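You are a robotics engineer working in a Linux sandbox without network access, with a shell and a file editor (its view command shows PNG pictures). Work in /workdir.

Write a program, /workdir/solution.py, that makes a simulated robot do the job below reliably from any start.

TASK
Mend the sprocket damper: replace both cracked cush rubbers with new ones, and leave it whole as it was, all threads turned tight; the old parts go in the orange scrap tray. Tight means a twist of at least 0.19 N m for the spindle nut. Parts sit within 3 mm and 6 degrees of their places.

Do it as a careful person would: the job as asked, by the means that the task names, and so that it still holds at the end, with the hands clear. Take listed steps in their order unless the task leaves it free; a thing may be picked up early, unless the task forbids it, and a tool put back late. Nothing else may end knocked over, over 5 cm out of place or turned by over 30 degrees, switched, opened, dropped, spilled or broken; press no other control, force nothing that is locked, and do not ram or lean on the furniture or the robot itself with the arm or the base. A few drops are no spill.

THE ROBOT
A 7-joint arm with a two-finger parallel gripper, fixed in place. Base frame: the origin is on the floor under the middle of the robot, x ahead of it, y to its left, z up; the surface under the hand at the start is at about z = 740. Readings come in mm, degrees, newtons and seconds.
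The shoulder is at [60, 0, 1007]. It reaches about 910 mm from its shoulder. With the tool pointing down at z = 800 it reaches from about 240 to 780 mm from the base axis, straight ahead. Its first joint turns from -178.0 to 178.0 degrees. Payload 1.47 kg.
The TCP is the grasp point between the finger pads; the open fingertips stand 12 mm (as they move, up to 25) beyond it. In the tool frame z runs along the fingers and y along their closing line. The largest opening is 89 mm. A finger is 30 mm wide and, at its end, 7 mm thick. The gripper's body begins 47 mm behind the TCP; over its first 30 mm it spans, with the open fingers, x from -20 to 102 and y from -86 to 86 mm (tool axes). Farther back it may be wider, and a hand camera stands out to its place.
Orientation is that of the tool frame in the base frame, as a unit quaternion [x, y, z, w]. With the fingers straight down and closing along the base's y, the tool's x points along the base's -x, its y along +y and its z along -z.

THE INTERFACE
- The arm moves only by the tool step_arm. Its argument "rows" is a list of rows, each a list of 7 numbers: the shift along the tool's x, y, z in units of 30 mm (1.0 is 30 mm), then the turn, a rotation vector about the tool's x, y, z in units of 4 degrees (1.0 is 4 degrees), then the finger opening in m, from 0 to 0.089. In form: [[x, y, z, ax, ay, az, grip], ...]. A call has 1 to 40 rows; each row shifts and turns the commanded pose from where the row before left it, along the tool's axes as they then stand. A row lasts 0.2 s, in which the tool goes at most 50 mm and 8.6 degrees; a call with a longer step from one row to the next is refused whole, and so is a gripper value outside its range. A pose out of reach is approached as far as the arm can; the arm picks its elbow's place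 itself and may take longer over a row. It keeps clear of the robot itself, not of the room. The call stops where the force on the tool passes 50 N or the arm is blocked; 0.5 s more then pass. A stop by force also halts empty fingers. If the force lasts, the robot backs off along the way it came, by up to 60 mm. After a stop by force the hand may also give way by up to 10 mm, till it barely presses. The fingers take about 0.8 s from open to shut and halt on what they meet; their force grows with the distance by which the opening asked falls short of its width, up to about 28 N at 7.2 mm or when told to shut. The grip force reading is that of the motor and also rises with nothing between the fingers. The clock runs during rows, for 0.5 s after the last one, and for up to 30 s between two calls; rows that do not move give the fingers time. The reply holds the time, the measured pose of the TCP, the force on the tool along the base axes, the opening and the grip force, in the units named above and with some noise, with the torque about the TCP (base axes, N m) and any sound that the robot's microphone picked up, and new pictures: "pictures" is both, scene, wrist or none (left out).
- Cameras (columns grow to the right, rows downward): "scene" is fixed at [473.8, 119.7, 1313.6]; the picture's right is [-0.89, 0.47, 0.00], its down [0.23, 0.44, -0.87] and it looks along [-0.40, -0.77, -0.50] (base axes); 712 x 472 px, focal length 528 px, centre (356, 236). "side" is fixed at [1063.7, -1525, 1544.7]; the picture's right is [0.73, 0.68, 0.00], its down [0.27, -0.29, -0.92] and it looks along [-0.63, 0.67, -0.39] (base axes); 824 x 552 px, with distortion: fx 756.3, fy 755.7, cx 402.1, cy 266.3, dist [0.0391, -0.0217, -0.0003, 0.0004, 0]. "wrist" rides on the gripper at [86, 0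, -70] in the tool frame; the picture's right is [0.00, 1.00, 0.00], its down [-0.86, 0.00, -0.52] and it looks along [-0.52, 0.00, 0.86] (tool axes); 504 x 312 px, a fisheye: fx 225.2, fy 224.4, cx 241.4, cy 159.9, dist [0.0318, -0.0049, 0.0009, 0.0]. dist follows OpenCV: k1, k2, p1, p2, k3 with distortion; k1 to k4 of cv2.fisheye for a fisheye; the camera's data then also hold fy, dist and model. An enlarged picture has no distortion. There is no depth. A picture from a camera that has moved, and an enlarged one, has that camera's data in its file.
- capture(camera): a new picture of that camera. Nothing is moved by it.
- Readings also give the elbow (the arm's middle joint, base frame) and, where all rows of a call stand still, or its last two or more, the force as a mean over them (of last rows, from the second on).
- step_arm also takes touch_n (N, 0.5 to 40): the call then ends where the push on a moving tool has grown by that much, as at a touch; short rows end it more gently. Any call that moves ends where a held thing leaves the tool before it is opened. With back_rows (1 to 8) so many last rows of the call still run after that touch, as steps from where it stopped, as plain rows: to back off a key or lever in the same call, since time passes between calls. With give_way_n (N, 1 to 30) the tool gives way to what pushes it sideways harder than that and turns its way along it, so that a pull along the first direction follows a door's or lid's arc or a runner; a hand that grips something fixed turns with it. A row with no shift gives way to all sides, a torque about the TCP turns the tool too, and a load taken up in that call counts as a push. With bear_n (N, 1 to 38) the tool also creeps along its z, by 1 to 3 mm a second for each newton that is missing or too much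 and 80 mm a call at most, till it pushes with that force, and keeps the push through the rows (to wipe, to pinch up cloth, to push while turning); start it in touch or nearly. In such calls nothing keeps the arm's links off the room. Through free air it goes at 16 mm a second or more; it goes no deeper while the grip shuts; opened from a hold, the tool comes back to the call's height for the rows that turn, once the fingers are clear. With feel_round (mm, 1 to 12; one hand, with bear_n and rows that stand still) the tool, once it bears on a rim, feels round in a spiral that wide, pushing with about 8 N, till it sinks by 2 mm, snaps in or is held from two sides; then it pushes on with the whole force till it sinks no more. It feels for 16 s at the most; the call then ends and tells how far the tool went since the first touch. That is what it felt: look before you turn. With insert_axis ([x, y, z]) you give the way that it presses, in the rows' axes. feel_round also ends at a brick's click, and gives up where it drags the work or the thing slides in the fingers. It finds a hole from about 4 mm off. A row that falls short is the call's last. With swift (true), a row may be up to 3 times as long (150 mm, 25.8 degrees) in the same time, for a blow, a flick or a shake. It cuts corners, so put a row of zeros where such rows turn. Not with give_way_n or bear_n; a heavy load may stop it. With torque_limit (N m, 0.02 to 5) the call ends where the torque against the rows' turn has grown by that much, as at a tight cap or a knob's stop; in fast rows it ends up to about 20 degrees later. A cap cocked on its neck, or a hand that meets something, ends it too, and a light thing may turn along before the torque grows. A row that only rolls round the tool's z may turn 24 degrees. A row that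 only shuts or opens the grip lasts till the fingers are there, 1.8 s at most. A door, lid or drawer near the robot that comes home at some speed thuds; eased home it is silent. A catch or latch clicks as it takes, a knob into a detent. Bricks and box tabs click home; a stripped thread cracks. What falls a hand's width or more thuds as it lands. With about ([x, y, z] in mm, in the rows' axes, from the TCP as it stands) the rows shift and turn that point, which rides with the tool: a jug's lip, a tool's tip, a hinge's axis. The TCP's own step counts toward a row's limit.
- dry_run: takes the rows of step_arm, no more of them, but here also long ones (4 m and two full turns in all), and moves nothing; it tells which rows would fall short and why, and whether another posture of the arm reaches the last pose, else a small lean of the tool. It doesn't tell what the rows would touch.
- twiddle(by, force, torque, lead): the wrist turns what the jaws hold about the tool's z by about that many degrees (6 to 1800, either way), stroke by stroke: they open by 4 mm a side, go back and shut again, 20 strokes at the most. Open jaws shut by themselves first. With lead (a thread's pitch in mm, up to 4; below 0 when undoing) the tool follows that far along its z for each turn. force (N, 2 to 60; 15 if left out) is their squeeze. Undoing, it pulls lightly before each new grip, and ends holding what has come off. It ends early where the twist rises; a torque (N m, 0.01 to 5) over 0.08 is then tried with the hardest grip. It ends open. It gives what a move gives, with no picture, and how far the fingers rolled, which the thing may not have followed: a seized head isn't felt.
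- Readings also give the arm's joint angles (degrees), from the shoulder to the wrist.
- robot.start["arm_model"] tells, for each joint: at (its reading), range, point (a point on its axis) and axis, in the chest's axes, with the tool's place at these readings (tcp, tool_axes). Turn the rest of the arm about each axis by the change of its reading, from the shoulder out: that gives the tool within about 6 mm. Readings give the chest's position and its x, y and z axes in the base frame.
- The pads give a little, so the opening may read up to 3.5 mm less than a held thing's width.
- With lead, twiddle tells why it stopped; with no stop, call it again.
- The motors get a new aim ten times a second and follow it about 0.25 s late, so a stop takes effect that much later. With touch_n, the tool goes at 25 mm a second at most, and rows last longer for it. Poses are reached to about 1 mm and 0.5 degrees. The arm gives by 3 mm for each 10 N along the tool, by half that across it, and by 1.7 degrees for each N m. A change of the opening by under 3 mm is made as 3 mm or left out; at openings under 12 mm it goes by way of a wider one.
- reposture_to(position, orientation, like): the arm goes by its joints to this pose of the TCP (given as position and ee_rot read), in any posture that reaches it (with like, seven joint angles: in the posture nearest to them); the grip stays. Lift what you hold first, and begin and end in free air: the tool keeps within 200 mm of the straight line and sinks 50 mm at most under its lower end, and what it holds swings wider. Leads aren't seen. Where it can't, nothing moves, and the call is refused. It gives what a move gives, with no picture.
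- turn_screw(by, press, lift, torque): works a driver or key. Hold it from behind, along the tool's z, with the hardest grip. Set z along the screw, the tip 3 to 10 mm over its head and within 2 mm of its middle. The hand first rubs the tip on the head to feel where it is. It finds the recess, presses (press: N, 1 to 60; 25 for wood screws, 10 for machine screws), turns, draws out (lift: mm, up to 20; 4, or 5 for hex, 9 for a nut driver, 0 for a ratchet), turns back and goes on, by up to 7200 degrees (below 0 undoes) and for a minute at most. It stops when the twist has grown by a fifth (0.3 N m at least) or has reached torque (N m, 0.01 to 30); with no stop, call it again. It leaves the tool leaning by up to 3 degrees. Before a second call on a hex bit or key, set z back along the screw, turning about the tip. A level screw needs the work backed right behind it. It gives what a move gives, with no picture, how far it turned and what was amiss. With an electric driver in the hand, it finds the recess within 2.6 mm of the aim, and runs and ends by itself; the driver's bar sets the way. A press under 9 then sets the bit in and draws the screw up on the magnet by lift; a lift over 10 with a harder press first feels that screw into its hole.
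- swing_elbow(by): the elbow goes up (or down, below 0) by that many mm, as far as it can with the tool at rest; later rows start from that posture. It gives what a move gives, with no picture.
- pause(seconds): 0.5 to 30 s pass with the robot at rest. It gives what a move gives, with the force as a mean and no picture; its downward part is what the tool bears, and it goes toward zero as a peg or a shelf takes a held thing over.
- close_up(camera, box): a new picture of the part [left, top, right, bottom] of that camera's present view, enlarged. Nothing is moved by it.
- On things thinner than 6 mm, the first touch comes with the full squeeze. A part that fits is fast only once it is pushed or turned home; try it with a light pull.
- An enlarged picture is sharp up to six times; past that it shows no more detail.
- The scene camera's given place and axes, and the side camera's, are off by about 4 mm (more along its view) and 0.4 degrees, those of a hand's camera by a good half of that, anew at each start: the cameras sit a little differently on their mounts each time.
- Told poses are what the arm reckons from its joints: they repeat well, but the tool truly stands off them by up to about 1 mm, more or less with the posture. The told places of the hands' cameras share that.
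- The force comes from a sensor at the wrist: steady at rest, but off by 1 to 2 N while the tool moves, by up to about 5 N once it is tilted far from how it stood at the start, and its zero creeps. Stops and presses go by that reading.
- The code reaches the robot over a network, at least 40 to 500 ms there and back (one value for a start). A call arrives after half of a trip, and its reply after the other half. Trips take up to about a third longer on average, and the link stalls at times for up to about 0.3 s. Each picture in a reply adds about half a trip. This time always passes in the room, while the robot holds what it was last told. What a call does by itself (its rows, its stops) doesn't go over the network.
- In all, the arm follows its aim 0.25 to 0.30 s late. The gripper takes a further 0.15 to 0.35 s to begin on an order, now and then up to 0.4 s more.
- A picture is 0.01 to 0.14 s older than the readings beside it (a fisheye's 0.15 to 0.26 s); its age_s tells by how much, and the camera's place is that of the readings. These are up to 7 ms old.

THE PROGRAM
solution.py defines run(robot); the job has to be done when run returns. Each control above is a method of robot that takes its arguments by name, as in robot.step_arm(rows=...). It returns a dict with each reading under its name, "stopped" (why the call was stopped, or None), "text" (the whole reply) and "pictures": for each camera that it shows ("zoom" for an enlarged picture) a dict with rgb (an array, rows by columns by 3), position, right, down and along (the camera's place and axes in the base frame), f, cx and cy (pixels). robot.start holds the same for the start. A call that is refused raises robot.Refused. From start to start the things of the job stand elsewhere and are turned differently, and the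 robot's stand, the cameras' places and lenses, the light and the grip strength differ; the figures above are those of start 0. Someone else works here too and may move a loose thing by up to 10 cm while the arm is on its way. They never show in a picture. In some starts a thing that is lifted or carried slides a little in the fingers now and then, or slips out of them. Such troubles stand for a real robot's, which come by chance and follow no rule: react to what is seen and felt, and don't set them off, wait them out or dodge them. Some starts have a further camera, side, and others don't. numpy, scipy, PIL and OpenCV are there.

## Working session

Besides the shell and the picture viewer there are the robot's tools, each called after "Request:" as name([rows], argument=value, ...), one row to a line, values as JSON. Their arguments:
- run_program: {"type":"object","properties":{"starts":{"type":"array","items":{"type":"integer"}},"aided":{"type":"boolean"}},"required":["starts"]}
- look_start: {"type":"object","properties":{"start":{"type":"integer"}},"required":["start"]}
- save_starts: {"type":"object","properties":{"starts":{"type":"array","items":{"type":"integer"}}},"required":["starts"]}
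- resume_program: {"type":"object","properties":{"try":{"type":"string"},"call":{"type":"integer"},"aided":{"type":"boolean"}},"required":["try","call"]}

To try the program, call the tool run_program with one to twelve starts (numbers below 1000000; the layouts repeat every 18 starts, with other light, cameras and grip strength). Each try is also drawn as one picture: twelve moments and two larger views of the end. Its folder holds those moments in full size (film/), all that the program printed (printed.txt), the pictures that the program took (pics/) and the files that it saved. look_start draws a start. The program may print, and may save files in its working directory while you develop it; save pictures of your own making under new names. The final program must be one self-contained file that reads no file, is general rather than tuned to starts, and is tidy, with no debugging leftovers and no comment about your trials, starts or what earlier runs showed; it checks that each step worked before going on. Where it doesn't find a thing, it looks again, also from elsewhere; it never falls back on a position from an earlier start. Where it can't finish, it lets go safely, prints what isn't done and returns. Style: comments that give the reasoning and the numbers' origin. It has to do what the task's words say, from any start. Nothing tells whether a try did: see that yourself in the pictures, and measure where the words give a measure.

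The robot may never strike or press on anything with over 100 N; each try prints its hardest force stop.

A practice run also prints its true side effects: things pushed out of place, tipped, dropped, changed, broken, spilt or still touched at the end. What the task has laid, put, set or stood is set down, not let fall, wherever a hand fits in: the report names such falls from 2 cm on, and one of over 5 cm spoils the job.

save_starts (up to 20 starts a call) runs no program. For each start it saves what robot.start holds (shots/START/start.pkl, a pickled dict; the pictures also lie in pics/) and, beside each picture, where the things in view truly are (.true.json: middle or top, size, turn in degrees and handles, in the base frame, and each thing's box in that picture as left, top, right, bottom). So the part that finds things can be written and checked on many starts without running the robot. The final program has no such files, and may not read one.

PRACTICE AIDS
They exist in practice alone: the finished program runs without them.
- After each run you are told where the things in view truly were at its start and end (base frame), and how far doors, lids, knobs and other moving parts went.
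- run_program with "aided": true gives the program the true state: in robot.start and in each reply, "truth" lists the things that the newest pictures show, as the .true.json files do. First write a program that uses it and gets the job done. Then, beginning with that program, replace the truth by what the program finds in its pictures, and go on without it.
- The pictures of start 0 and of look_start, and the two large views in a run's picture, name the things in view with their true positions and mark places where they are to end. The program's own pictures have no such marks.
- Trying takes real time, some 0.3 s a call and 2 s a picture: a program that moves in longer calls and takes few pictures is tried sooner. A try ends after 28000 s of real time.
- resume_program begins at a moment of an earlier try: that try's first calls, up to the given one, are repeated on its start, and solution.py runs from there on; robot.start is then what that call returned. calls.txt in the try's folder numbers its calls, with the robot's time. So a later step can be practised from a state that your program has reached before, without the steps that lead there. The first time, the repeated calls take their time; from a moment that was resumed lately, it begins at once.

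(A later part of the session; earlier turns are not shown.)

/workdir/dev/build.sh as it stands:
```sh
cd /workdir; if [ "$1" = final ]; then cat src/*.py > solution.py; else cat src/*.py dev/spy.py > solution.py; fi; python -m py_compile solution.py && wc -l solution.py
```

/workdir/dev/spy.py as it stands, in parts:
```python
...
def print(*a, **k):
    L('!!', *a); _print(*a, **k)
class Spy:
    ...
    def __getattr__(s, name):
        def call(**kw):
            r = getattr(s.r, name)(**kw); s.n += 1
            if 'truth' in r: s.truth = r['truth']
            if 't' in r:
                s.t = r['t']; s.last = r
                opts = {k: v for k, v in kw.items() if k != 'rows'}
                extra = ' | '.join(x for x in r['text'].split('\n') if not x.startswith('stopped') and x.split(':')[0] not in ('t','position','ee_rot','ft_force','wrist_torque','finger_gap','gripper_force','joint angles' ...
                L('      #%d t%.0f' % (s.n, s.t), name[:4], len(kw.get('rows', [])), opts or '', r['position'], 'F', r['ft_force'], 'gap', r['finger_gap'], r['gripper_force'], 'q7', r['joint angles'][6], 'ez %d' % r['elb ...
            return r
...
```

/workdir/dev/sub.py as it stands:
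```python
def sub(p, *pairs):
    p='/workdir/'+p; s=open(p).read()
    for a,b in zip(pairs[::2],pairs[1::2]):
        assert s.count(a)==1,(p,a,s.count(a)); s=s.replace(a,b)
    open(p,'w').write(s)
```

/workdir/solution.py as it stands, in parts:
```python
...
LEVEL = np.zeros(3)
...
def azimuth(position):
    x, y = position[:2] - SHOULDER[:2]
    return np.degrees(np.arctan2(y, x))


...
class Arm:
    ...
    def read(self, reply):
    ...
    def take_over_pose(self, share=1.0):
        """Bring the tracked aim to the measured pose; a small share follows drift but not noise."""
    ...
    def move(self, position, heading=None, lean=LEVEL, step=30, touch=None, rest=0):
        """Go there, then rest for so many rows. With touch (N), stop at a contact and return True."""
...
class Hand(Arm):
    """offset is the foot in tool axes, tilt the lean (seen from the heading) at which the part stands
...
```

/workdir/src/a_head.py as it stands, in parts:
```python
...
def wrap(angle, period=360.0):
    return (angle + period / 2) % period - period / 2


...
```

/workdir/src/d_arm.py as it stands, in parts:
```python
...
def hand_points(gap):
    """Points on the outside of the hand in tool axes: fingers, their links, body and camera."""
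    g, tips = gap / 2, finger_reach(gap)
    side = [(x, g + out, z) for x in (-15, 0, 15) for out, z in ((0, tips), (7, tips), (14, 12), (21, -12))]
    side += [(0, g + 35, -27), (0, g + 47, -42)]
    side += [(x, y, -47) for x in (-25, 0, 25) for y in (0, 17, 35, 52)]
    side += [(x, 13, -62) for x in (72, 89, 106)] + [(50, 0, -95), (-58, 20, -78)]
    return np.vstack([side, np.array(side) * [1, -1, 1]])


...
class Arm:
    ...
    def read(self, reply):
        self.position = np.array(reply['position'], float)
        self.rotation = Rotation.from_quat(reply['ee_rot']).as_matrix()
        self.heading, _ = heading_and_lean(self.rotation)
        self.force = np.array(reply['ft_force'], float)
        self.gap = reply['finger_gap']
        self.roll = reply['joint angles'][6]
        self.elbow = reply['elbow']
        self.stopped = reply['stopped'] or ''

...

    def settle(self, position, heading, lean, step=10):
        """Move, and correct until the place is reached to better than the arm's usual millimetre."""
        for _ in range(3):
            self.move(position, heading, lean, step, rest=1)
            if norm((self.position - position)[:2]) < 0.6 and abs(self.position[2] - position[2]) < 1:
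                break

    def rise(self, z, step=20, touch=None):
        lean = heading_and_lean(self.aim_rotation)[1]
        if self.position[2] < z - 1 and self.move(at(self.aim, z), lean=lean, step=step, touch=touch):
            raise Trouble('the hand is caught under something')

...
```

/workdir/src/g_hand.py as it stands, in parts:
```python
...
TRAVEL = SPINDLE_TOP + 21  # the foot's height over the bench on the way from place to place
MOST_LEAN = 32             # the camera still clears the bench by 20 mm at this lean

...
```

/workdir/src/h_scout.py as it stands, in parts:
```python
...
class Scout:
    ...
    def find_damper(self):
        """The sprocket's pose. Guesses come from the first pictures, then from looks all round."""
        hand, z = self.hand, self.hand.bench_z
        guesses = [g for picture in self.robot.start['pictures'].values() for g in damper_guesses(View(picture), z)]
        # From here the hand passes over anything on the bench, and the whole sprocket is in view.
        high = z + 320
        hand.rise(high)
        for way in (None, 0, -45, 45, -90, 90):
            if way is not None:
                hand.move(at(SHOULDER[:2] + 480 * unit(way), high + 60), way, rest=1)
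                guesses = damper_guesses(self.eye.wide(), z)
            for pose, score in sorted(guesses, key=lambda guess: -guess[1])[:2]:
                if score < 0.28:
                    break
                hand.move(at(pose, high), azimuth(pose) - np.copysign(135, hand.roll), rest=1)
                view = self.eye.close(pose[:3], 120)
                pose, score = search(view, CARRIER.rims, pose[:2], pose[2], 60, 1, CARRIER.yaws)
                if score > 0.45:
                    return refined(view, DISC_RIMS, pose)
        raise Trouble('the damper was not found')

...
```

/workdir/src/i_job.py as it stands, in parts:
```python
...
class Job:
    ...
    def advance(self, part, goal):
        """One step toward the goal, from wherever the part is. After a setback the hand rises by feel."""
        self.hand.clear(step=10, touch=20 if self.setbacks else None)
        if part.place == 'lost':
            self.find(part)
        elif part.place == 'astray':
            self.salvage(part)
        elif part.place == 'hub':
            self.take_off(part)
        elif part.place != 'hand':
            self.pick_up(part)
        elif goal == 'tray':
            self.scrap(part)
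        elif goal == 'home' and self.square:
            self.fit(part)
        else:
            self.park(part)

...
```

```bash
cd /workdir && python - <<'EOF'
import pickle
d=pickle.load(open('shots/100/start.pkl','rb'))
print(d['position'], d['joint angles'], d['elbow'], d['chest position']); print(d['text'][:1500])
EOF
grep -o "ez [0-9]*" runs/030_start10*/log.txt | awk -F: '{split($2,a," "); if(!($1 in m)||a[2]<m[$1])m[$1]=a[2]} END{for(k in m)print k,m[k]}'; sed -n 30,80p runs/030_start100/log.txt | cut -c1-130
```

```text
[390.9, 18.6, 1101.5] [85.1, -55.6, -45.4, 117.8, -37.3, 104.4, -135.4] [78.0, -222.9, 1203.1] [0.3, -0.1, 1007.0]
t: 0.0
position: [390.9, 18.6, 1101.5]
ee_rot: [0.001, 1.0, 0.001, 0.0]
ft_force: [0.0, 0.1, -0.1]
wrist_torque: [0.0, 0.01, 0.0]
finger_gap: 88.9
gripper_force: 0.0
joint angles: [85.1, -55.6, -45.4, 117.8, -37.3, 104.4, -135.4]
elbow: [78.0, -222.9, 1203.1]
chest position: [0.3, -0.1, 1007.0]
chest axes: [[1.0, 0.0, 0.0], [0.0, 1.0, 0.0], [0.0, 0.0, 1.0]]
runs/030_start102/log.txt 1100
runs/030_start108/log.txt 1135
runs/030_start107/log.txt 1093
runs/030_start101/log.txt 1135
runs/030_start100/log.txt 1082
runs/030_start106/log.txt 1071
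runs/030_start105/log.txt 1095
runs/030_start104/log.txt 1092
runs/030_start103/log.txt 1132
      #35 t236 step 9  [481.7, 39.1, 954.4] F [0.1, 0.1, -0.3] gap 24.1 28.0 q7 -112.0 ez 1170  
      #36 t238 step 9  [481.6, 38.9, 807.2] F [-0.1, -0.1, -0.2] gap 24.1 28.1 q7 -107.2 ez 1130  
      #37 t241 step 8 {'touch_n': 3} [482.0, 38.8, 770.9] F [-0.6, -0.1, -0.3] gap 24.1 28.0 q7 -105.8 ez 1119  
      #38 t242 step 10 {'touch_n': 2} [481.7, 38.9, 768.6] F [-0.2, -0.1, 0.1] gap 24.1 28.3 q7 -105.7 ez 1119 row 4: TOUCH now li
      #39 t243 step 1  [481.7, 38.9, 768.6] F [-0.1, -0.2, -0.1] gap 40.3 0.1 q7 -105.7 ez 1119  
      #40 t245 step 4  [481.8, 38.7, 788.9] F [-0.3, -0.1, -0.4] gap 40.3 0.0 q7 -106.6 ez 1127  
      #41 t246 step 4  [481.9, 38.7, 842.4] F [-0.1, -0.3, -0.4] gap 40.3 0.1 q7 -108.9 ez 1146  
  SIGHT nut scores 0.82 0.16 [482.2  38.6 740.  250.1] None
      #43 t249 step 12  [482.2, 38.3, 955.7] F [-0.2, 0.0, 0.0] gap 40.3 0.1 q7 -112.5 ez 1174  
> take_off washer #43 t249
  HEAD 160 room 20 [585.8 229.4 882. ]
      #44 t252 step 9  [586.2, 230.1, 952.3] F [-0.5, -0.1, 0.1] gap 50.4 0.1 q7 -105.1 ez 1174  
      #45 t253 step 2  [586.3, 230.0, 951.9] F [-0.4, -0.1, -0.2] gap 50.4 0.0 q7 -105.1 ez 1174  
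      #46 t254 step 3  [585.6, 229.7, 922.5] F [-0.3, 0.1, -0.2] gap 50.4 0.1 q7 -103.9 ez 1166  
      #47 t256 step 6 {'touch_n': 4} [585.5, 229.9, 905.5] F [-0.2, -0.1, -0.1] gap 50.4 0.2 q7 -103.4 ez 1161  
      #48 t257 step 1  [585.6, 229.8, 905.6] F [-0.1, -0.2, -0.1] gap 34.6 28.1 q7 -103.4 ez 1161  
  GRIP gap 34.6 offset [-0.3 -0.4 23.6] tilt [-0.  0.  0.]
      #49 t260 step 10  [585.7, 229.4, 935.6] F [0.0, 0.0, -0.5] gap 34.6 28.1 q7 -104.5 ez 1170  
      #50 t260 step 2  [585.9, 229.4, 950.9] F [-0.3, -0.2, -0.4] gap 34.6 27.6 q7 -105.1 ez 1175  
> park washer #50 t260
  HEAD 140 room 10 [449.8 213.4 740. ]
      #51 t262 step 6  [449.8, 213.6, 952.0] F [-0.3, 0.2, -0.1] gap 34.6 27.7 q7 -75.3 ez 1213  
      #52 t265 step 9  [449.2, 214.3, 803.6] F [-0.4, 0.2, -0.4] gap 34.6 28.1 q7 -68.7 ez 1180  
      #53 t267 step 8 {'touch_n': 3} [449.0, 214.4, 767.7] F [-0.4, 0.2, -0.5] gap 34.6 27.9 q7 -66.1 ez 1168  
      #54 t268 step 10 {'touch_n': 2} [449.0, 214.4, 764.7] F [-0.7, 0.0, 0.2] gap 34.6 28.0 q7 -65.9 ez 1167 row 4: TOUCH now lie
      #55 t270 step 1  [449.0, 214.4, 764.7] F [-0.5, -0.1, 0.1] gap 49.7 0.0 q7 -65.9 ez 1167  
      #56 t270 step 2  [448.9, 214.5, 776.4] F [-0.2, -0.3, -0.3] gap 49.7 0.1 q7 -66.6 ez 1172  
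      #57 t272 step 5  [449.1, 214.1, 839.8] F [-0.6, -0.1, -0.2] gap 49.7 0.0 q7 -70.8 ez 1192  
  SIGHT washer scores 0.90 0.09 [449.5 214.6 740.    0. ] None
      #59 t275 step 12  [449.5, 214.0, 952.7] F [-0.5, -0.1, -0.1] gap 49.7 0.0 q7 -75.5 ez 1215  
> take_off spacer #59 t275
  HEAD 140 room 20 [585.8 229.4 866. ]
      #60 t276 step 1  [449.5, 213.9, 955.7] F [-0.2, 0.0, -0.1] gap 39.6 0.0 q7 -75.6 ez 1216  
      #61 t278 step 6  [585.6, 229.8, 955.3] F [-0.6, -0.2, 0.2] gap 39.6 0.1 q7 -86.8 ez 1188  
      #62 t279 step 2  [586.4, 229.7, 939.2] F [-0.4, -0.1, -0.1] gap 39.6 0.1 q7 -86.2 ez 1184  
      #63 t281 step 3  [585.0, 229.6, 913.0] F [-0.4, -0.2, -0.4] gap 39.6 0.0 q7 -85.1 ez 1177  
      #64 t282 step 2  [585.6, 228.8, 912.9] F [-0.3, 0.2, -0.1] gap 39.6 0.1 q7 -85.6 ez 1176  
      #65 t283 step 2  [586.2, 229.8, 912.8] F [-0.3, -0.3, -0.1] gap 39.6 0.1 q7 -85.6 ez 1176  
      #66 t284 step 6 {'touch_n': 4} [586.0, 229.7, 894.1] F [-0.3, -0.3, -0.2] gap 39.6 0.0 q7 -84.8 ez 1170  
      #67 t286 step 1  [586.0, 229.6, 894.0] F [-0.7, -0.5, -0.4] gap 25.9 28.1 q7 -84.8 ez 1170  
  GRIP gap 25.9 offset [-0.  -0.3 28. ] tilt [-0.  0.  0.]
      #68 t288 step 11  [586.2, 229.4, 924.1] F [-1.1, -0.5, -0.6] gap 25.9 28.0 q7 -85.9 ez 1179  
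      #69 t290 step 4  [586.4, 229.8, 956.1] F [-0.1, -0.1, -0.4] gap 25.9 28.5 q7 -87.1 ez 1186  
> park spacer #69 t290
  HEAD 200 room 23 [449.8 289.4 740. ]
      #70 t292 step 8  [449.1, 290.0, 956.1] F [-0.7, 0.1, -0.7] gap 25.9 27.6 q7 -125.2 ez 1182  
      #71 t294 step 9  [449.3, 290.0, 807.7] F [-0.3, -0.2, -0.3] gap 25.9 28.2 q7 -120.1 ez 1137  
      #72 t297 step 8 {'touch_n': 3} [449.4, 289.3, 771.4] F [-0.2, -0.4, -0.7] gap 25.9 27.6 q7 -118.5 ez 1125  
      #73 t298 step 10 {'touch_n': 2} [449.3, 289.1, 767.9] F [0.0, -0.1, 0.2] gap 25.9 28.1 q7 -118.4 ez 1123 row 5: TOUCH now li
      #74 t300 step 1  [449.3, 289.1, 767.9] F [-0.3, -0.1, 0.1] gap 40.0 0.0 q7 -118.4 ez 1123  
      #75 t301 step 4  [448.9, 289.4, 789.0] F [-0.4, -0.5, -0.3] gap 40.0 0.1 q7 -119.1 ez 1131  
```

```bash
cd /workdir && n=$(grep -n "washer: it slipped" runs/030_start101/log.txt | head -1 | cut -d: -f1); m=$(grep -n "take_off spacer" runs/030_start101/log.txt | head -1 | cut -d: -f1); sed -n "$((n-5)),${m}p" runs/030_start101/log.txt | grep -v "gap 88" | cut -c1-175 | head -120
```

```text
      #47 t264 step 11  [629.5, 114.2, 937.4] F [-0.4, 0.4, -0.1] gap 34.1 24.6 q7 -115.4 ez 1245  
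      #48 t265 step 2  [629.4, 114.4, 953.0] F [-0.3, 0.5, -0.3] gap 34.1 25.2 q7 -115.9 ez 1247  
> park washer #48 t265
  HEAD 140 room 24 [361.9 -37.9 740.1]
      #49 t268 step 13  [418.4, -4.6, 951.7] F [-0.6, 0.5, 0.0] gap 0.0 20.6 q7 -155.6 ez 1289 row 11: the held thing left the tool; the commanded pose is  heard: thud
!! washer: it slipped out of the fingers
> find washer #49 t268
> hunt washer #49 t268
  GUESS washer stand [419.  -5.] 0.86 [404.1  -5.3 740.9] t0 | 0.38 [376.9  90.1 762.4] t72 | 0.29 [382.2  53.9 763.6] t70 | 0.26 [493.8  48.6 764.7] t66 None
  FOUND washer score 0.95 loose [403.9  -5.4 741.5] tilt 1 None
> pick_up washer #68 t297
  HEAD 125 room -2 [403.9  -5.4 740.1]
> salvage washer #68 t297
      #69 t299 step 2  [406.9, -10.4, 965.3] F [-0.6, 0.4, 0.1] gap 49.6 0.1 q7 -142.0 ez 1297  
      #70 t305 step 35 {'touch_n': 4} [407.5, -11.3, 843.4] F [-0.6, 0.5, -0.2] gap 49.6 0.0 q7 -141.4 ez 1302 row 27: TOUCH now lies on the row's line, as far along as th 
!! washer: something is in the way
      #71 t310 step 11 {'touch_n': 20} [407.0, -12.0, 950.8] F [-0.4, 0.3, -0.1] gap 49.6 0.1 q7 -141.3 ez 1300  
> find washer #71 t310
> hunt washer #71 t310
  GUESS washer stand [403.9  -5.4] 0.94 [403.8  -5.3 740.3] t0 | 0.29 [497.2  51.5 762.3] t66 | 0.28 [488.3  52.2 762.1] t74 | 0.21 [405.1  42.3 762.7] t73 None
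  FOUND washer score 0.95 loose [403.8  -5.4 741. ] tilt 0 None
> pick_up washer #90 t339
  HEAD 355 room -2 [403.8  -5.4 740.1]
> salvage washer #90 t339
      #91 t341 step 3  [407.0, -10.2, 965.8] F [-0.3, 0.5, -0.1] gap 49.6 0.2 q7 -141.4 ez 1299  
      #92 t348 step 35 {'touch_n': 4} [407.1, -11.7, 814.9] F [-0.3, 0.5, 0.1] gap 49.6 0.0 q7 -140.7 ez 1301 row 33: TOUCH now lies on the row's line, as far along as th 
!! washer: something is in the way
      #93 t354 step 14 {'touch_n': 20} [407.4, -11.5, 951.8] F [-0.3, 0.4, 0.0] gap 49.6 0.0 q7 -140.9 ez 1301  
> find washer #93 t354
> hunt washer #93 t354
  GUESS washer stand [403.8  -5.4] 0.94 [403.8  -5.4 740.3] t0 | 0.31 [404.5  41.7 761.3] t71 | 0.30 [406.7  40.2 755.7] t67 | 0.28 [496.6  49.6 762.3] t65 None
  FOUND washer score 0.95 loose [403.7  -5.4 741.3] tilt 0 None
> pick_up washer #112 t384
  HEAD 130 room 0 [403.7  -5.4 740.1]
> salvage washer #112 t384
      #113 t388 step 15  [404.1, -5.6, 966.1] F [-0.2, 0.3, -0.2] gap 49.6 0.1 q7 -33.5 ez 1233  
      #114 t396 step 35 {'touch_n': 4} [403.7, -6.0, 794.9] F [-0.6, 0.3, 0.1] gap 49.6 0.1 q7 -38.1 ez 1255  
      #115 t397 step 2  [403.8, -6.1, 795.1] F [-0.6, 0.4, 0.0] gap 49.6 0.1 q7 -38.0 ez 1255  
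      #116 t398 step 2  [403.9, -4.7, 792.7] F [-0.5, 0.2, 0.2] gap 49.6 0.1 q7 -37.5 ez 1254  
      #117 t399 step 2  [403.3, -5.4, 793.5] F [-0.5, 0.2, 0.0] gap 49.6 0.0 q7 -37.6 ez 1254  
      #118 t401 step 18 {'touch_n': 2} [403.3, -5.8, 785.0] F [-0.5, 0.1, 0.5] gap 49.6 0.0 q7 -38.2 ez 1255 row 7: TOUCH now lies on the row's line, as far along as the 
!! washer: the fingers did not come down beside it
      #119 t409 step 17 {'touch_n': 20} [403.1, -5.5, 953.4] F [-0.3, 0.3, -0.3] gap 49.6 0.0 q7 -33.6 ez 1234  
> find washer #119 t409
> hunt washer #119 t409
  GUESS washer stand [403.7  -5.4] 0.94 [403.9  -5.4 740.1] t0 | 0.32 [404.6  41.6 762. ] t71 | 0.26 [496.4  49.5 763. ] t62 | 0.17 [467.4  15.1 756.8] t68 None
  FOUND washer score 0.95 loose [403.8  -5.5 741.3] tilt 0 None
> pick_up washer #138 t440
  HEAD 100 room -6 [403.8  -5.5 740.1]
> salvage washer #138 t440
      #139 t446 step 23  [400.2, -2.1, 966.2] F [-0.1, 0.3, 0.0] gap 49.6 0.1 q7 42.3 ez 1268  
      #140 t454 step 35 {'touch_n': 4} [399.5, -2.1, 792.5] F [-0.2, 0.2, 0.2] gap 49.6 0.1 q7 63.5 ez 1301  
      #141 t455 step 2  [399.1, -2.3, 792.2] F [-0.3, 0.2, 0.1] gap 49.6 0.0 q7 63.5 ez 1301  
      #142 t456 step 2  [400.0, -1.7, 793.5] F [-0.3, 0.1, 0.3] gap 49.6 0.0 q7 63.3 ez 1302  
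      #143 t460 step 18 {'touch_n': 2} [404.7, -6.2, 770.5] F [-0.3, 0.2, 0.1] gap 49.6 0.1 q7 84.7 ez 1301 row 15: TOUCH now lies on the row's line, as far along as th 
!! washer: the fingers did not come down beside it
      #144 t468 step 19 {'touch_n': 20} [404.9, -5.5, 952.0] F [-0.2, 0.3, -0.2] gap 49.6 0.0 q7 41.1 ez 1272  
> find washer #144 t468
> hunt washer #144 t468
  GUESS washer stand [403.8  -5.5] 0.94 [403.9  -5.5 739.9] t0 | 0.30 [405.9  39.9 756.5] t66 | 0.29 [405.   42.1 763.5] t71 | 0.28 [495.6  49.2 764.2] t63 None
  FOUND washer score 0.95 loose [403.8  -5.4 740.9] tilt 0 None
> pick_up washer #163 t499
  HEAD 355 room -2 [403.8  -5.4 740.1]
> salvage washer #163 t499
      #164 t503 step 14  [396.0, -3.4, 966.0] F [-0.2, 0.2, 0.3] gap 49.6 0.1 q7 6.0 ez 1289  
      #165 t511 step 35 {'touch_n': 4} [396.1, -3.2, 794.4] F [-0.1, 0.3, 0.6] gap 49.6 0.0 q7 11.4 ez 1302  
      #166 t512 step 2  [395.8, -3.2, 794.1] F [-0.3, 0.3, 0.5] gap 49.6 0.1 q7 11.4 ez 1302  
      #167 t514 step 18 {'touch_n': 2} [396.2, -3.3, 792.7] F [-0.2, 0.1, 1.3] gap 49.6 0.1 q7 11.5 ez 1303 row 3: TOUCH now lies on the row's line, as far along as the 
!! washer: the fingers did not come down beside it
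      #168 t521 step 16 {'touch_n': 20} [395.6, -2.9, 952.9] F [-0.3, 0.4, 0.5] gap 49.6 0.1 q7 7.0 ez 1291  
> find washer #168 t521
> hunt washer #168 t521
  GUESS washer stand [403.8  -5.4] 0.94 [403.8  -5.3 739.9] t0 | 0.28 [404.2  39.6 758. ] t66 | 0.25 [405.3  41.9 762.5] t73 | 0.25 [497.6  50.5 761.2] t64 None
  FOUND washer score 0.95 loose [403.6  -5.4 741.3] tilt 0 None
> pick_up washer #187 t552
  HEAD 195 room -1 [403.6  -5.4 740.1]
> salvage washer #187 t552
      #188 t556 step 17  [395.6, -6.9, 966.2] F [0.0, -0.1, 0.2] gap 49.6 0.1 q7 -22.4 ez 1291  
      #189 t564 step 35 {'touch_n': 4} [396.0, -7.8, 793.7] F [0.1, 0.2, 0.3] gap 49.6 0.1 q7 -18.6 ez 1303  
      #190 t565 step 2  [396.0, -7.8, 794.0] F [0.1, 0.1, 0.3] gap 49.6 0.0 q7 -18.6 ez 1303  
      #191 t568 step 18 {'touch_n': 2} [396.5, -7.8, 785.0] F [-0.3, 0.0, 0.7] gap 49.6 0.1 q7 -18.0 ez 1302 row 7: TOUCH now lies on the row's line, as far along as the 
!! washer: the fingers did not come down beside it
      #192 t575 step 17 {'touch_n': 20} [395.9, -7.7, 953.2] F [-0.1, 0.3, 0.1] gap 49.6 0.1 q7 -21.5 ez 1292  
> find washer #192 t575
> hunt washer #192 t575
  GUESS washer stand [403.6  -5.4] 0.95 [403.9  -5.4 740.2] t0 | 0.29 [494.7  49.1 764.8] t65 | 0.25 [404.6  41.3 761.6] t72 | 0.11 [472.1  16.2 756.3] t69 None
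  FOUND washer score 0.95 loose [403.6  -5.5 740.9] tilt 0 None
> pick_up washer #211 t606
  HEAD 385 room -4 [403.6  -5.5 740.1]
> salvage washer #211 t606
      #212 t610 step 14  [403.6, -5.7, 965.7] F [-0.3, 0.7, 0.2] gap 49.6 0.1 q7 -20.2 ez 1294  
      #213 t618 step 35 {'touch_n': 4} [403.7, -5.6, 793.7] F [-0.3, 0.3, 0.2] gap 49.6 0.0 q7 -16.9 ez 1303  
      #214 t619 step 2  [403.7, -5.5, 794.1] F [-0.4, 0.2, 0.2] gap 49.6 0.1 q7 -16.9 ez 1303  
      #215 t621 step 18 {'touch_n': 2} [404.3, -5.6, 784.9] F [-0.4, 0.1, 0.7] gap 49.6 0.3 q7 -16.5 ez 1302 row 7: TOUCH now lies on the row's line, as far along as the 
!! washer: the fingers did not come down beside it
      #216 t628 step 17 {'touch_n': 20} [403.5, -5.5, 953.4] F [-0.4, 0.4, 0.2] gap 49.6 0.1 q7 -19.7 ez 1295  
> find washer #216 t628
> hunt washer #216 t628
  GUESS washer stand [403.6  -5.5] 0.94 [403.8  -5.4 740.3] t0 | 0.27 [496.   49.3 763.6] t61 | 0.27 [405.1  41.8 763. ] t73 | 0.19 [469.2  15.  757.3] t67 None
  FOUND washer score 0.95 loose [403.8  -5.4 741. ] tilt 0 None
> pick_up washer #235 t660
  HEAD 125 room -2 [403.8  -5.4 740.1]
> salvage washer #235 t660
      #236 t662 step 4  [404.0, -6.2, 966.4] F [-0.5, 0.1, 0.3] gap 49.6 0.1 q7 -145.4 ez 1294  
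      #237 t670 step 35 {'touch_n': 4} [403.4, -5.7, 793.9] F [-0.4, 0.6, 0.1] gap 49.6 0.1 q7 -148.8 ez 1303  
      #238 t671 step 2  [403.5, -5.6, 794.3] F [-0.5, 0.5, 0.2] gap 49.6 0.0 q7 -148.8 ez 1302  
      #239 t675 step 18 {'touch_n': 2} [403.6, -5.7, 763.0] F [-0.4, 0.2, 0.6] gap 49.6 0.0 q7 -152.1 ez 1297 row 18: TOUCH now lies on the row's line, as far along as th 
      #240 t676 step 1  [404.3, -5.4, 764.5] F [-0.9, 1.4, 4.9] gap 35.6 25.1 q7 -152.2 ez 1297  
  GRIP gap 35.6 offset [ 0.5 -0.2 24.4] tilt [ 0. -0.  0.]
      #241 t678 step 6  [403.3, -5.7, 784.2] F [-0.3, 0.4, -0.1] gap 35.6 25.4 q7 -149.8 ez 1301  
      #242 t686 step 17 {'touch_n': 20} [403.2, -5.4, 952.8] F [-0.7, 0.3, -0.3] gap 35.6 25.1 q7 -144.8 ez 1293  
> park washer #242 t686
  HEAD 40 room 21 [361.9 -37.9 740.1]
      #243 t690 step 14  [361.6, -38.5, 953.2] F [-0.5, 0.8, -0.1] gap 35.6 25.2 q7 -47.6 ez 1282  
      #244 t692 step 9  [361.3, -38.4, 804.6] F [-0.7, 0.5, 0.0] gap 35.6 25.1 q7 -47.5 ez 1303  
      #245 t694 step 8 {'touch_n': 3} [361.6, -38.4, 768.2] F [-0.7, 0.4, 0.0] gap 35.6 25.3 q7 -47.5 ez 1303  
      #246 t696 step 10 {'touch_n': 2} [361.6, -38.2, 764.5] F [-0.7, 0.2, 0.7] gap 35.6 25.1 q7 -47.5 ez 1303 row 5: TOUCH now lies on the row's line, as far along as the 
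      #247 t698 step 1  [361.6, -38.2, 764.5] F [-0.7, 0.2, 0.3] gap 49.6 0.1 q7 -47.5 ez 1303  
      #248 t699 step 2  [361.4, -38.3, 776.2] F [-0.8, 0.8, 0.1] gap 49.6 0.0 q7 -47.5 ez 1304  
      #249 t700 step 5  [361.9, -37.5, 839.6] F [-0.5, 0.4, 0.0] gap 49.6 0.1 q7 -47.3 ez 1300  
```

```bash
cd /workdir && grep -E "SURVEY|SIGHT nut" runs/030_start101/log.txt | cut -c1-250; ls runs/030_start101/pics | sed -n 20,70p | tr '\n' ' '; python - <<'EOF'
import cv2,glob,numpy as np
fs=sorted(glob.glob('runs/030_start101/pics/0[56]*_zoom.png'))[:6]
ims=[cv2.resize(cv2.imread(f),(420,420)) for f in fs]
cv2.imwrite('pics/m.png',np.vstack([np.hstack(ims[:3]),np.hstack(ims[3:6])])); print(fs)
EOF
```

```text
  SURVEY z 740.1 mount [ 0.3  0.   4.1 -0.1  0.  -0. ] hub [629.9 114.1] None tray [444.5  92.  740.1   6.9] spares [(array([472.4, 264.1]), 'bench'), (array([439.4, 199.6]), 'bench')]
  SIGHT nut scores 0.96 0.14 [390.6 249.6 740.1 -20. ] None
  SIGHT nut scores 0.95 0.14 [390.8 249.6 740.1 -20.1] None
017_zoom.png 019_wrist.json 019_wrist.png 020_zoom.json 020_zoom.png 021_zoom.json 021_zoom.png 024_wrist.json 024_wrist.png 025_zoom.json 025_zoom.png 026_zoom.json 026_zoom.png 050_zoom.json 050_zoom.png 065_zoom.json 065_zoom.png 068_zoom.json 068_zoom.png 072_zoom.json 072_zoom.png 075_zoom.json 075_zoom.png 078_zoom.json 078_zoom.png 082_zoom.json 082_zoom.png 090_zoom.json 090_zoom.png 093_zoom.json 093_zoom.png 096_zoom.json 096_zoom.png 099_zoom.json 099_zoom.png 103_zoom.json 103_zoom.png 106_zoom.json 106_zoom.png 114_zoom.json 114_zoom.png 117_zoom.json 117_zoom.png 120_zoom.json 120_zoom.png 123_zoom.json 123_zoom.png 127_zoom.json 127_zoom.png 130_zoom.json 130_zoom.png Traceback (most recent call last):
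  File "<stdin>", line 4, in <module>
    return _nx.concatenate(arrs, 1, dtype=dtype, casting=casting)
           ~~~~~~~~~~~~~~~^^^^^^^^^^^^^^^^^^^^^^^^^^^^^^^^^^^^^^^
ValueError: need at least one array to concatenate
```

View /workdir/pics/m.png

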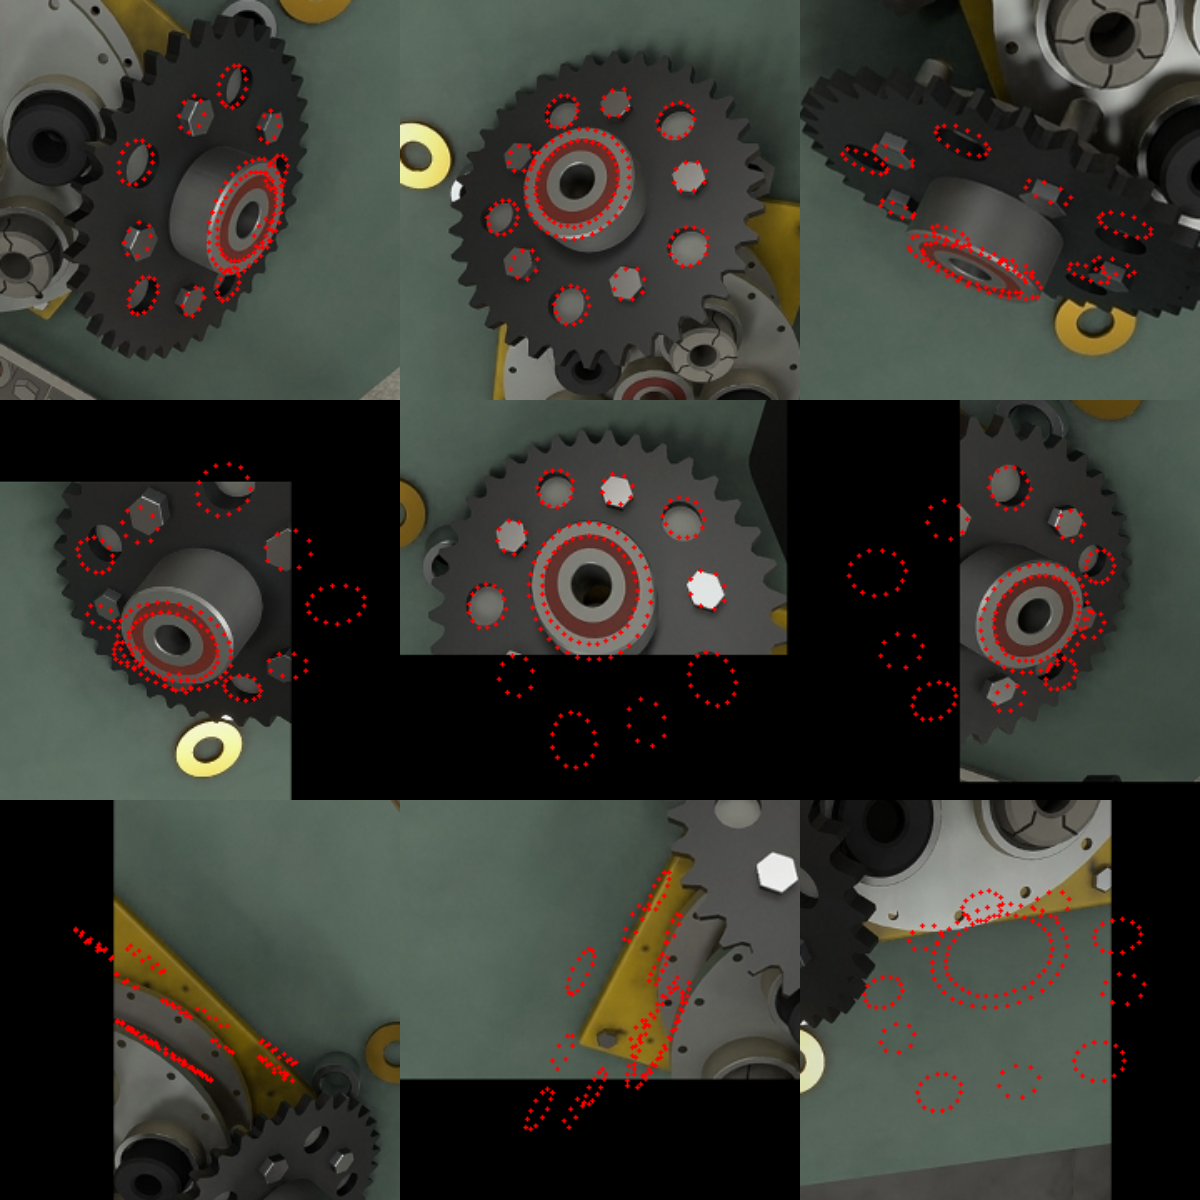

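```bash
cd /workdir && python - <<'EOF'
import cv2,glob,numpy as np
fs=['runs/030_start101/pics/%03d_zoom.png'%k for k in (65,68,72,75,78,82)]
ims=[cv2.resize(cv2.imread(f),(400,400)) for f in fs]
cv2.imwrite('pics/m.png',np.vstack([np.hstack(ims[:3]),np.hstack(ims[3:6])]))
EOF
cat dev/lib.py
```

```text
import glob,pickle,sys,time,json,os
for _f in sorted(glob.glob('/workdir/src/*.py')): exec(compile(open(_f).read(),_f,'exec'))
np.set_printoptions(precision=2,suppress=True,linewidth=170)
def tr(r,name): return [t for t in r['truth'] if name in t['name']]
def save(im,f='/workdir/pics/m.png'): cv2.imwrite(f,np.clip(im,0,255).astype(np.uint8)[...,::-1])
def tile(ims,cols):
    H=max(i.shape[0] for i in ims); W=max(i.shape[1] for i in ims)
    ims=[np.pad(i,((0,H-i.shape[0]),(0,W-i.shape[1]),(0,0))) for i in ims]
    ims+= [ims[0]*0]*(-len(ims)%cols)
    return np.vstack([np.hstack(ims[k:k+cols]) for k in range(0,len(ims),cols)])
def data(run):
    D=pickle.load(open(f'/workdir/runs/{run}/data.pkl','rb'))
    for d in D:
        for p in d['pics']: p['rgb']=cv2.imdecode(p['rgb'],1)
    return D
K={'nut':NUT,'washer':WASHER,'spacer':SPACER,'carrier':CARRIER,'new rubber':RUBBER,'cracked rubber':RUBBER,'sound rubber':RUBBER}
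def bench_of(d):
    b=Bench.__new__(Bench); e=d['bench']; b.plate,b.hub,b.tray=e['plate'],e['hub'],e['tray']; b.z=b.plate[2]; b.parts=[]; b.uneven=[]
    for name,pose,place,seat,me in e['parts']:
        p=Part(name,K[name],pose,place); p.seat=seat; b.parts.append(p)
        if me: part=p
    s=Scout.__new__(Scout); s.bench=b
    return s,part,[View(p,d['mount']) for p in d['pics']]
def draw(v,kind,m,r,size=45):
    p,_,_=kind.solid.contour(v,m,r); c=v.project(m); s=norm(v.project(m+[size/2,0,0])-c)*2
    sc=240/s; M=np.array([[sc,0,120-sc*c[0]],[0,sc,120-sc*c[1]]]); im=cv2.warpAffine(v.rgb,M,(240,240),flags=cv2.INTER_CUBIC)
    for u in v.project(p): cv2.circle(im,tuple(np.round((u-c)*sc+120).astype(int).tolist()),1,(255,0,0),-1)
    return im
```

View /workdir/pics/m.png

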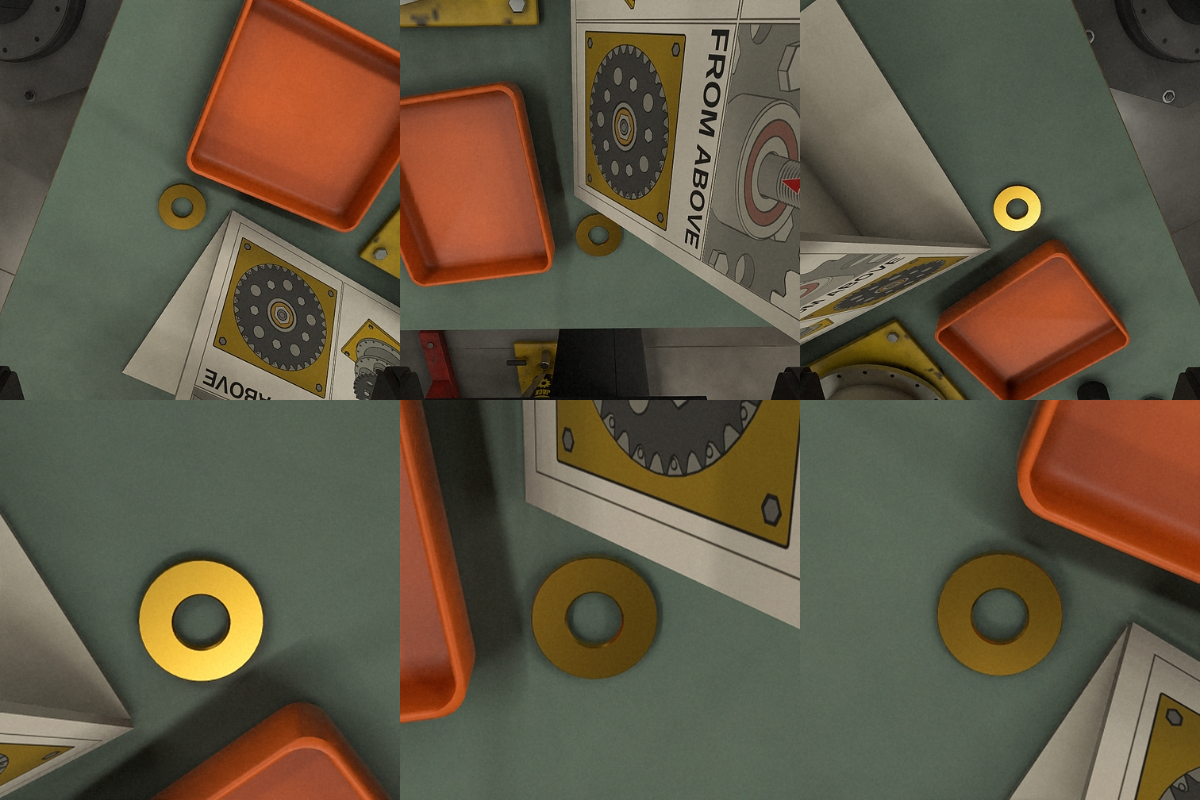

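```bash
cd /workdir && for s in 102 104; do n=$(grep -n "shut to 0.0" runs/030_start$s/log.txt | head -1 | cut -d: -f1); sed -n "$((n-9)),$((n+30))p" runs/030_start$s/log.txt | grep -v "gap 88" | cut -c1-150 | grep -E "SIGHT|FOUND|!!|GRIP|^>"; done
cat > /tmp/t.py <<'EOF'

def run(robot):
    last = {}
    class R:
        start = robot.start; Refused = robot.Refused
        def __getattr__(s, n):
            def call(**k):
                r = getattr(robot, n)(**k); last.update(r); return r
            return call
    r = R(); h = Hand(r); last.update(robot.start)
    def P(tag): print(tag, last['position'], 'az %.0f' % azimuth(h.position), last['joint angles'], 'ez', last['elbow'][2], 't', last['t'], last.get('stopped'))
    def repost():
        q = last['joint angles']; az = azimuth(h.position)
        try:
            h.read(r.reposture_to(position=list(map(float, h.position)), orientation=last['ee_rot'], like=[float(az), 0, 0, q[3], 0, 85, q[6]])); h.take_over_pose()
        except robot.Refused as e: print('refused', e)
        P('repost')
    P('start')
    if robot.start['joint angles'][0] > 84:
        for p, hd in (((585, 233, 1060), 160), ((585, 233, 990), 160), ((482, 39, 990), 160), ((449, 290, 990), 200)):
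            h.move(p, hd); P('move')
        h.move((449, 290, 1100), 200); P('up')
        repost()
    else:
        h.move(h.position, azimuth(h.position) + 120); P('turn')
        h.read(r.swing_elbow(by=200)); P('swing')
    for p, hd, lean in (((585, 233, 1060), 160, 0), ((400, 100, 1060), 60, 0), ((330, 50, 1060), 90, 0), ((450, 100, 1060), 100, (30, 0, 0)), ((330, 50, 1060), 90, (30, 0, 0)), ((330, 50, 1060), 90, 0), ((585, 233, 1060), 160, 0), ((330, 50, 1060), 0, (-30, 0, 0)), ((500, 150, 1060), 0, (-30, 0, 0)), ((585, 233, 1060), 0, 0)):
        try: h.move(p, hd, LEVEL + lean)
        except Trouble as e: print(e)
        P('move %s' % (lean,))
    repost()
EOF
cat src/*.py /tmp/t.py > solution.py
```

```text
  SIGHT new rubber scores 0.92 0.06 [388.3 -38.6 740.1   0. ] None
!! new rubber: the fingers shut to 0.0 mm
> find new rubber #177 t562
> hunt new rubber #177 t562
> find_tray #177 t562
  FOUND new rubber score 0.78 loose [402.  -99.8 753.5] tilt 3 None
> pick_up new rubber #198 t604
  SIGHT new rubber scores 0.88 0.09 [402.2 -99.9 740.1   0. ] None
  GRIP gap 27.4 offset [-0.3  0.2 39.5] tilt [-0.  0.  0.]
  SIGHT spacer scores 0.91 0.07 [ 157.8 -443.4  739.7    0. ] None
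!! spacer: the fingers shut to 0.0 mm
> find spacer #243 t631
> hunt spacer #243 t631
  FOUND spacer score 0.81 loose [ 100.3 -469.5  746.2] tilt 1 None
> pick_up spacer #261 t659
  SIGHT spacer scores 0.86 0.14 [ 100.3 -469.7  739.7    0. ] None
  GRIP gap 25.5 offset [ 0.1  0.  27.9] tilt [-0.  0.  0.]
> fit spacer #269 t683
```

Request:
run_program(starts=[100,15], aided=true)

```text
start 100: the program ran to its end; ended at 37 s after 17 calls; force stops 0; side effects: none; picture: runs/032_start100/film.png
truly, at the start (base frame, mm): black cush rubber middle [496.0, 107.0, 753.0], turned -139.0 degrees; black cush rubber middle [549.0, 256.0, 819.0], turned -90.0 degrees; black cush rubber middle [658.0, 126.0, 753.0], turned 6.0 degrees; black cush rubber middle [599.0, 188.0, 819.0], turned -90.0 degrees; sprocket carrier middle [585.0, 230.0, 840.0], turned -90.0 degrees; wheel spacer middle [585.0, 230.0, 874.0], turned -90.0 degrees; spindle washer middle [585.0, 230.0, 884.0], turned -90.0 degrees; spindle nut middle [585.0, 230.0, 893.0], turned -90.0 degrees; cracked cush rubber middle [599.0, 272.0, 819.0], turned -90.0 degrees; cracked cush rubber middle [549.0, 204.0, 819.0], turned -90.0 degrees; w scrap top [605.0, 6.0, 744.0], turned -104.0 degrees; orange scrap tray middle [605.0, 6.0, 755.0], turned -104.0 degrees
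truly, at the end (base frame, mm): black cush rubber middle [496.0, 107.0, 753.0], turned -139.0 degrees; black cush rubber middle [549.0, 256.0, 819.0], turned -90.0 degrees; black cush rubber middle [658.0, 126.0, 753.0], turned 6.0 degrees; black cush rubber middle [599.0, 188.0, 819.0], turned -90.0 degrees; sprocket carrier middle [585.0, 230.0, 840.0], turned -90.0 degrees; wheel spacer middle [585.0, 230.0, 874.0], turned -90.0 degrees; spindle washer middle [585.0, 230.0, 884.0], turned -90.0 degrees; spindle nut middle [585.0, 230.0, 893.0], turned -90.0 degrees; cracked cush rubber middle [599.0, 272.0, 819.0], turned -90.0 degrees; cracked cush rubber middle [549.0, 204.0, 819.0], turned -90.0 degrees; w scrap top [605.0, 6.0, 744.0], turned -104.0 degrees; sprocket damper leaflet middle [794.0, 265.0, 873.0], turned -88.0 degrees; orange scrap tray middle [605.0, 6.0, 755.0], turned -104.0 degrees
start [390.9, 18.6, 1101.5] az 3 [85.1, -55.6, -45.4, 117.8, -37.3, 104.4, -135.4] ez 1203.1 t 0.0 None
move [585.6, 233.1, 1059.4] az 24 [157.9, -38.5, -106.7, 73.6, -36.5, 92.9, -115.0] ez 1227.1 t 2.6 None
move [584.5, 233.4, 989.3] az 24 [152.8, -40.9, -106.0, 85.7, -39.4, 82.8, -112.1] ez 1219.1 t 3.8 None
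move [481.9, 39.3, 990.5] az 5 [90.3, -39.4, -68.6, 121.1, -37.3, 78.2, -124.2] ez 1244.9 t 6.0 None
move [448.8, 289.7, 990.2] az 37 [138.9, -31.5, -87.2, 108.5, -32.7, 76.2, -138.8] ez 1257.9 t 8.3 None
up [448.3, 289.8, 1099.8] az 37 [140.7, -27.8, -83.2, 91.9, -27.6, 91.4, -142.3] ez 1268.9 t 9.8 None
repost [448.1, 289.7, 1099.4] az 37 [35.4, 1.5, 1.3, 93.5, 0.0, 85.0, -163.2] ez 1299.0 t 13.0 None
move 0 [585.7, 233.3, 1060.5] az 24 [28.2, 20.3, -5.5, 75.5, 1.9, 84.3, -137.2] ez 1263.7 t 14.7 None
move 0 [399.3, 99.7, 1060.5] az 16 [25.0, -24.8, -6.8, 125.4, -3.1, 79.0, -40.7] ez 1295.1 t 18.1 None
move 0 [329.6, 50.0, 1060.3] az 11 [29.0, -41.7, -12.5, 135.9, -8.4, 85.2, -69.9] ez 1259.9 t 19.5 None
move (30, 0, 0) [451.1, 99.8, 1060.2] az 14 [41.4, -22.0, -36.8, 124.1, 17.8, 71.3, -98.9] ez 1294.1 t 21.0 None
move (30, 0, 0) [329.5, 49.6, 1060.6] az 10 [26.4, -47.9, -28.3, 141.1, 9.1, 79.8, -85.2] ez 1238.0 t 22.8 None
move 0 [329.8, 49.7, 1060.1] az 10 [24.2, -41.4, -9.4, 136.3, -6.3, 84.5, -72.5] ez 1260.9 t 24.1 None
move 0 [585.8, 233.4, 1059.7] az 24 [33.1, 20.7, -12.2, 75.3, 4.5, 84.5, -139.0] ez 1263.2 t 26.9 None
move (-30, 0, 0) [328.7, 50.0, 1059.3] az 11 [34.0, -30.4, -0.4, 131.8, -25.0, 96.0, 35.0] ez 1286.1 t 32.3 None
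move (-30, 0, 0) [499.8, 150.2, 1059.7] az 19 [32.1, 8.5, 0.1, 93.3, -25.1, 95.1, 33.7] ez 1289.2 t 34.3 None
move 0 [584.6, 233.8, 1060.8] az 24 [23.6, 20.0, 0.4, 75.7, 0.0, 84.2, 24.0] ez 1264.0 t 35.7 None
repost [584.7, 233.3, 1060.7] az 24 [23.6, 19.9, 0.4, 75.9, 0.1, 84.1, 24.0] ez 1265.1 t 36.5 None

start 15: the program ran to its end; ended at 29 s after 13 calls; force stops 0; side effects: none; picture: runs/032_start15/film.png
truly, at the start (base frame, mm): black cush rubber middle [665.0, 247.0, 753.0], turned 84.0 degrees; black cush rubber middle [656.0, 150.0, 819.0], turned 180.0 degrees; black cush rubber middle [500.0, 211.0, 753.0], turned 103.0 degrees; black cush rubber middle [588.0, 101.0, 819.0], turned 180.0 degrees; sprocket carrier middle [630.0, 115.0, 840.0], turned 180.0 degrees; wheel spacer middle [630.0, 115.0, 874.0], turned 180.0 degrees; spindle washer middle [630.0, 115.0, 884.0], turned 180.0 degrees; spindle nut middle [630.0, 115.0, 893.0], turned 180.0 degrees; cracked cush rubber middle [672.0, 101.0, 819.0], turned 180.0 degrees; cracked cush rubber middle [604.0, 150.0, 819.0], turned 180.0 degrees; w scrap top [441.0, 94.0, 744.0], turned 16.0 degrees; sprocket damper leaflet middle [618.0, -98.0, 873.0], turned 180.0 degrees; orange scrap tray middle [441.0, 94.0, 755.0], turned 16.0 degrees
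truly, at the end (base frame, mm): black cush rubber middle [665.0, 247.0, 753.0], turned 84.0 degrees; black cush rubber middle [656.0, 150.0, 819.0], turned 180.0 degrees; black cush rubber middle [500.0, 211.0, 753.0], turned 103.0 degrees; black cush rubber middle [588.0, 101.0, 819.0], turned 180.0 degrees; sprocket carrier middle [630.0, 115.0, 840.0], turned 180.0 degrees; wheel spacer middle [630.0, 115.0, 874.0], turned 180.0 degrees; spindle washer middle [630.0, 115.0, 884.0], turned 180.0 degrees; spindle nut middle [630.0, 115.0, 893.0], turned 180.0 degrees; cracked cush rubber middle [672.0, 101.0, 819.0], turned 180.0 degrees; cracked cush rubber middle [604.0, 150.0, 819.0], turned 180.0 degrees; w scrap top [441.0, 94.0, 744.0], turned 16.0 degrees; orange scrap tray middle [441.0, 94.0, 755.0], turned 16.0 degrees; sprocket damper leaflet middle [618.0, -98.0, 873.0], turned 180.0 degrees
start [423.3, -0.6, 1070.0] az -0 [81.3, -51.1, -51.8, 119.0, -38.0, 96.6, -142.4] ez 1216.0 t 0.0 None
turn [423.1, -0.1, 1070.1] az -0 [66.9, -39.2, -47.6, 120.3, -27.8, 88.9, -92.5] ez 1257.1 t 2.2 None
swing [423.2, -0.4, 1070.1] az -0 [37.1, -26.4, -29.2, 121.7, -12.7, 82.1, -107.5] ez 1290.0 t 3.6 None
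move 0 [584.6, 232.8, 1060.2] az 24 [42.6, 21.5, -24.9, 75.6, 9.1, 84.8, -141.5] ez 1262.0 t 6.2 None
move 0 [399.4, 100.1, 1060.1] az 16 [42.0, -26.5, -20.2, 125.3, -9.2, 79.7, -34.7] ez 1290.9 t 9.5 None
move 0 [329.7, 49.0, 1059.5] az 10 [45.4, -45.6, -23.2, 135.8, -16.4, 87.4, -60.7] ez 1247.1 t 10.9 None
move (30, 0, 0) [450.4, 99.7, 1059.5] az 14 [64.7, -33.2, -53.5, 124.9, 3.2, 68.5, -86.8] ez 1269.1 t 12.6 None
move (30, 0, 0) [329.3, 50.6, 1059.6] az 11 [41.9, -55.8, -37.4, 141.5, -1.7, 78.7, -73.5] ez 1205.9 t 14.2 None
move 0 [329.9, 50.7, 1060.8] az 11 [40.5, -43.7, -19.9, 135.5, -13.7, 86.7, -63.6] ez 1253.0 t 15.6 None
move 0 [585.6, 232.3, 1059.8] az 24 [48.0, 23.1, -32.8, 75.0, 12.7, 85.6, -143.7] ez 1258.9 t 18.4 None
move (-30, 0, 0) [329.8, 50.3, 1059.8] az 11 [54.4, -31.8, -15.7, 130.9, -30.5, 100.5, 42.2] ez 1282.9 t 23.8 None
move (-30, 0, 0) [500.2, 149.5, 1060.9] az 19 [51.0, 8.6, -20.8, 93.8, -22.5, 93.6, 31.6] ez 1289.0 t 25.8 None
move 0 [585.3, 232.1, 1059.6] az 24 [38.6, 21.2, -19.6, 75.3, 7.0, 84.9, 19.9] ez 1262.1 t 27.2 None
repost [585.0, 231.9, 1059.5] az 24 [24.3, 20.4, -0.6, 75.3, 0.1, 84.7, 24.3] ez 1262.8 t 28.5 None
```

```bash
cd /workdir && cat > /tmp/e.py <<'EOF'
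import sys; sys.path.insert(0,'dev')
from sub import sub
sub('src/d_arm.py',
'''        self.roll = reply['joint angles'][6]
''','''        self.joints = reply['joint angles']
        self.roll = self.joints[6]
''',
'''    def settle(self,''','''    def straighten(self, z):
        """The arm keeps its elbow to the side once it is there, and the first joint then runs into its stop.
        The change of posture swings the tool about, so it is made at the safe height z."""
        way = azimuth(self.position)
        if abs(self.joints[0] - way) < 45:
            return
        roll = np.clip(wrap(way - self.heading), -120, 120)
        self.rise(z)
        self.move(self.aim, way - roll)
        self.read(self.robot.reposture_to(position=self.position.tolist(),
                                          orientation=Rotation.from_matrix(self.rotation).as_quat().tolist(),
                                          like=np.array([way, 0, 0, self.joints[3], 0, 85, roll]).tolist()))
        self.take_over_pose()

    def settle(self,''',
'''(x, y, -47) for x in (-25, 0, 25) for y in (0, 17, 35, 52)]''','''(x, y, -47) for x in (-28, 0, 28) for y in range(0, 53, 13)]''')
sub('src/g_hand.py','''MOST_LEAN = 32 ''','''ALOFT = 370                # the TCP's height at which even a held carrier clears the leaflet by 45 mm
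MOST_LEAN = 32 ''')
sub('src/h_scout.py','''        hand.rise(high)
''','''        hand.straighten(z + ALOFT)
        hand.rise(high)
''')
sub('src/i_job.py','''touch=20 if self.setbacks else None)
''','''touch=20 if self.setbacks else None)
        self.hand.straighten(self.bench.z + ALOFT)
''')
sub('dev/spy.py',"""'q7', r['joint angles'][6],""","""'q1 %+.0f' % (r['joint angles'][0] - azimuth(np.array(r['position']))), 'q7', r['joint angles'][6],""")
EOF
python /tmp/e.py && sh dev/build.sh
```

```text
1620 solution.py
```

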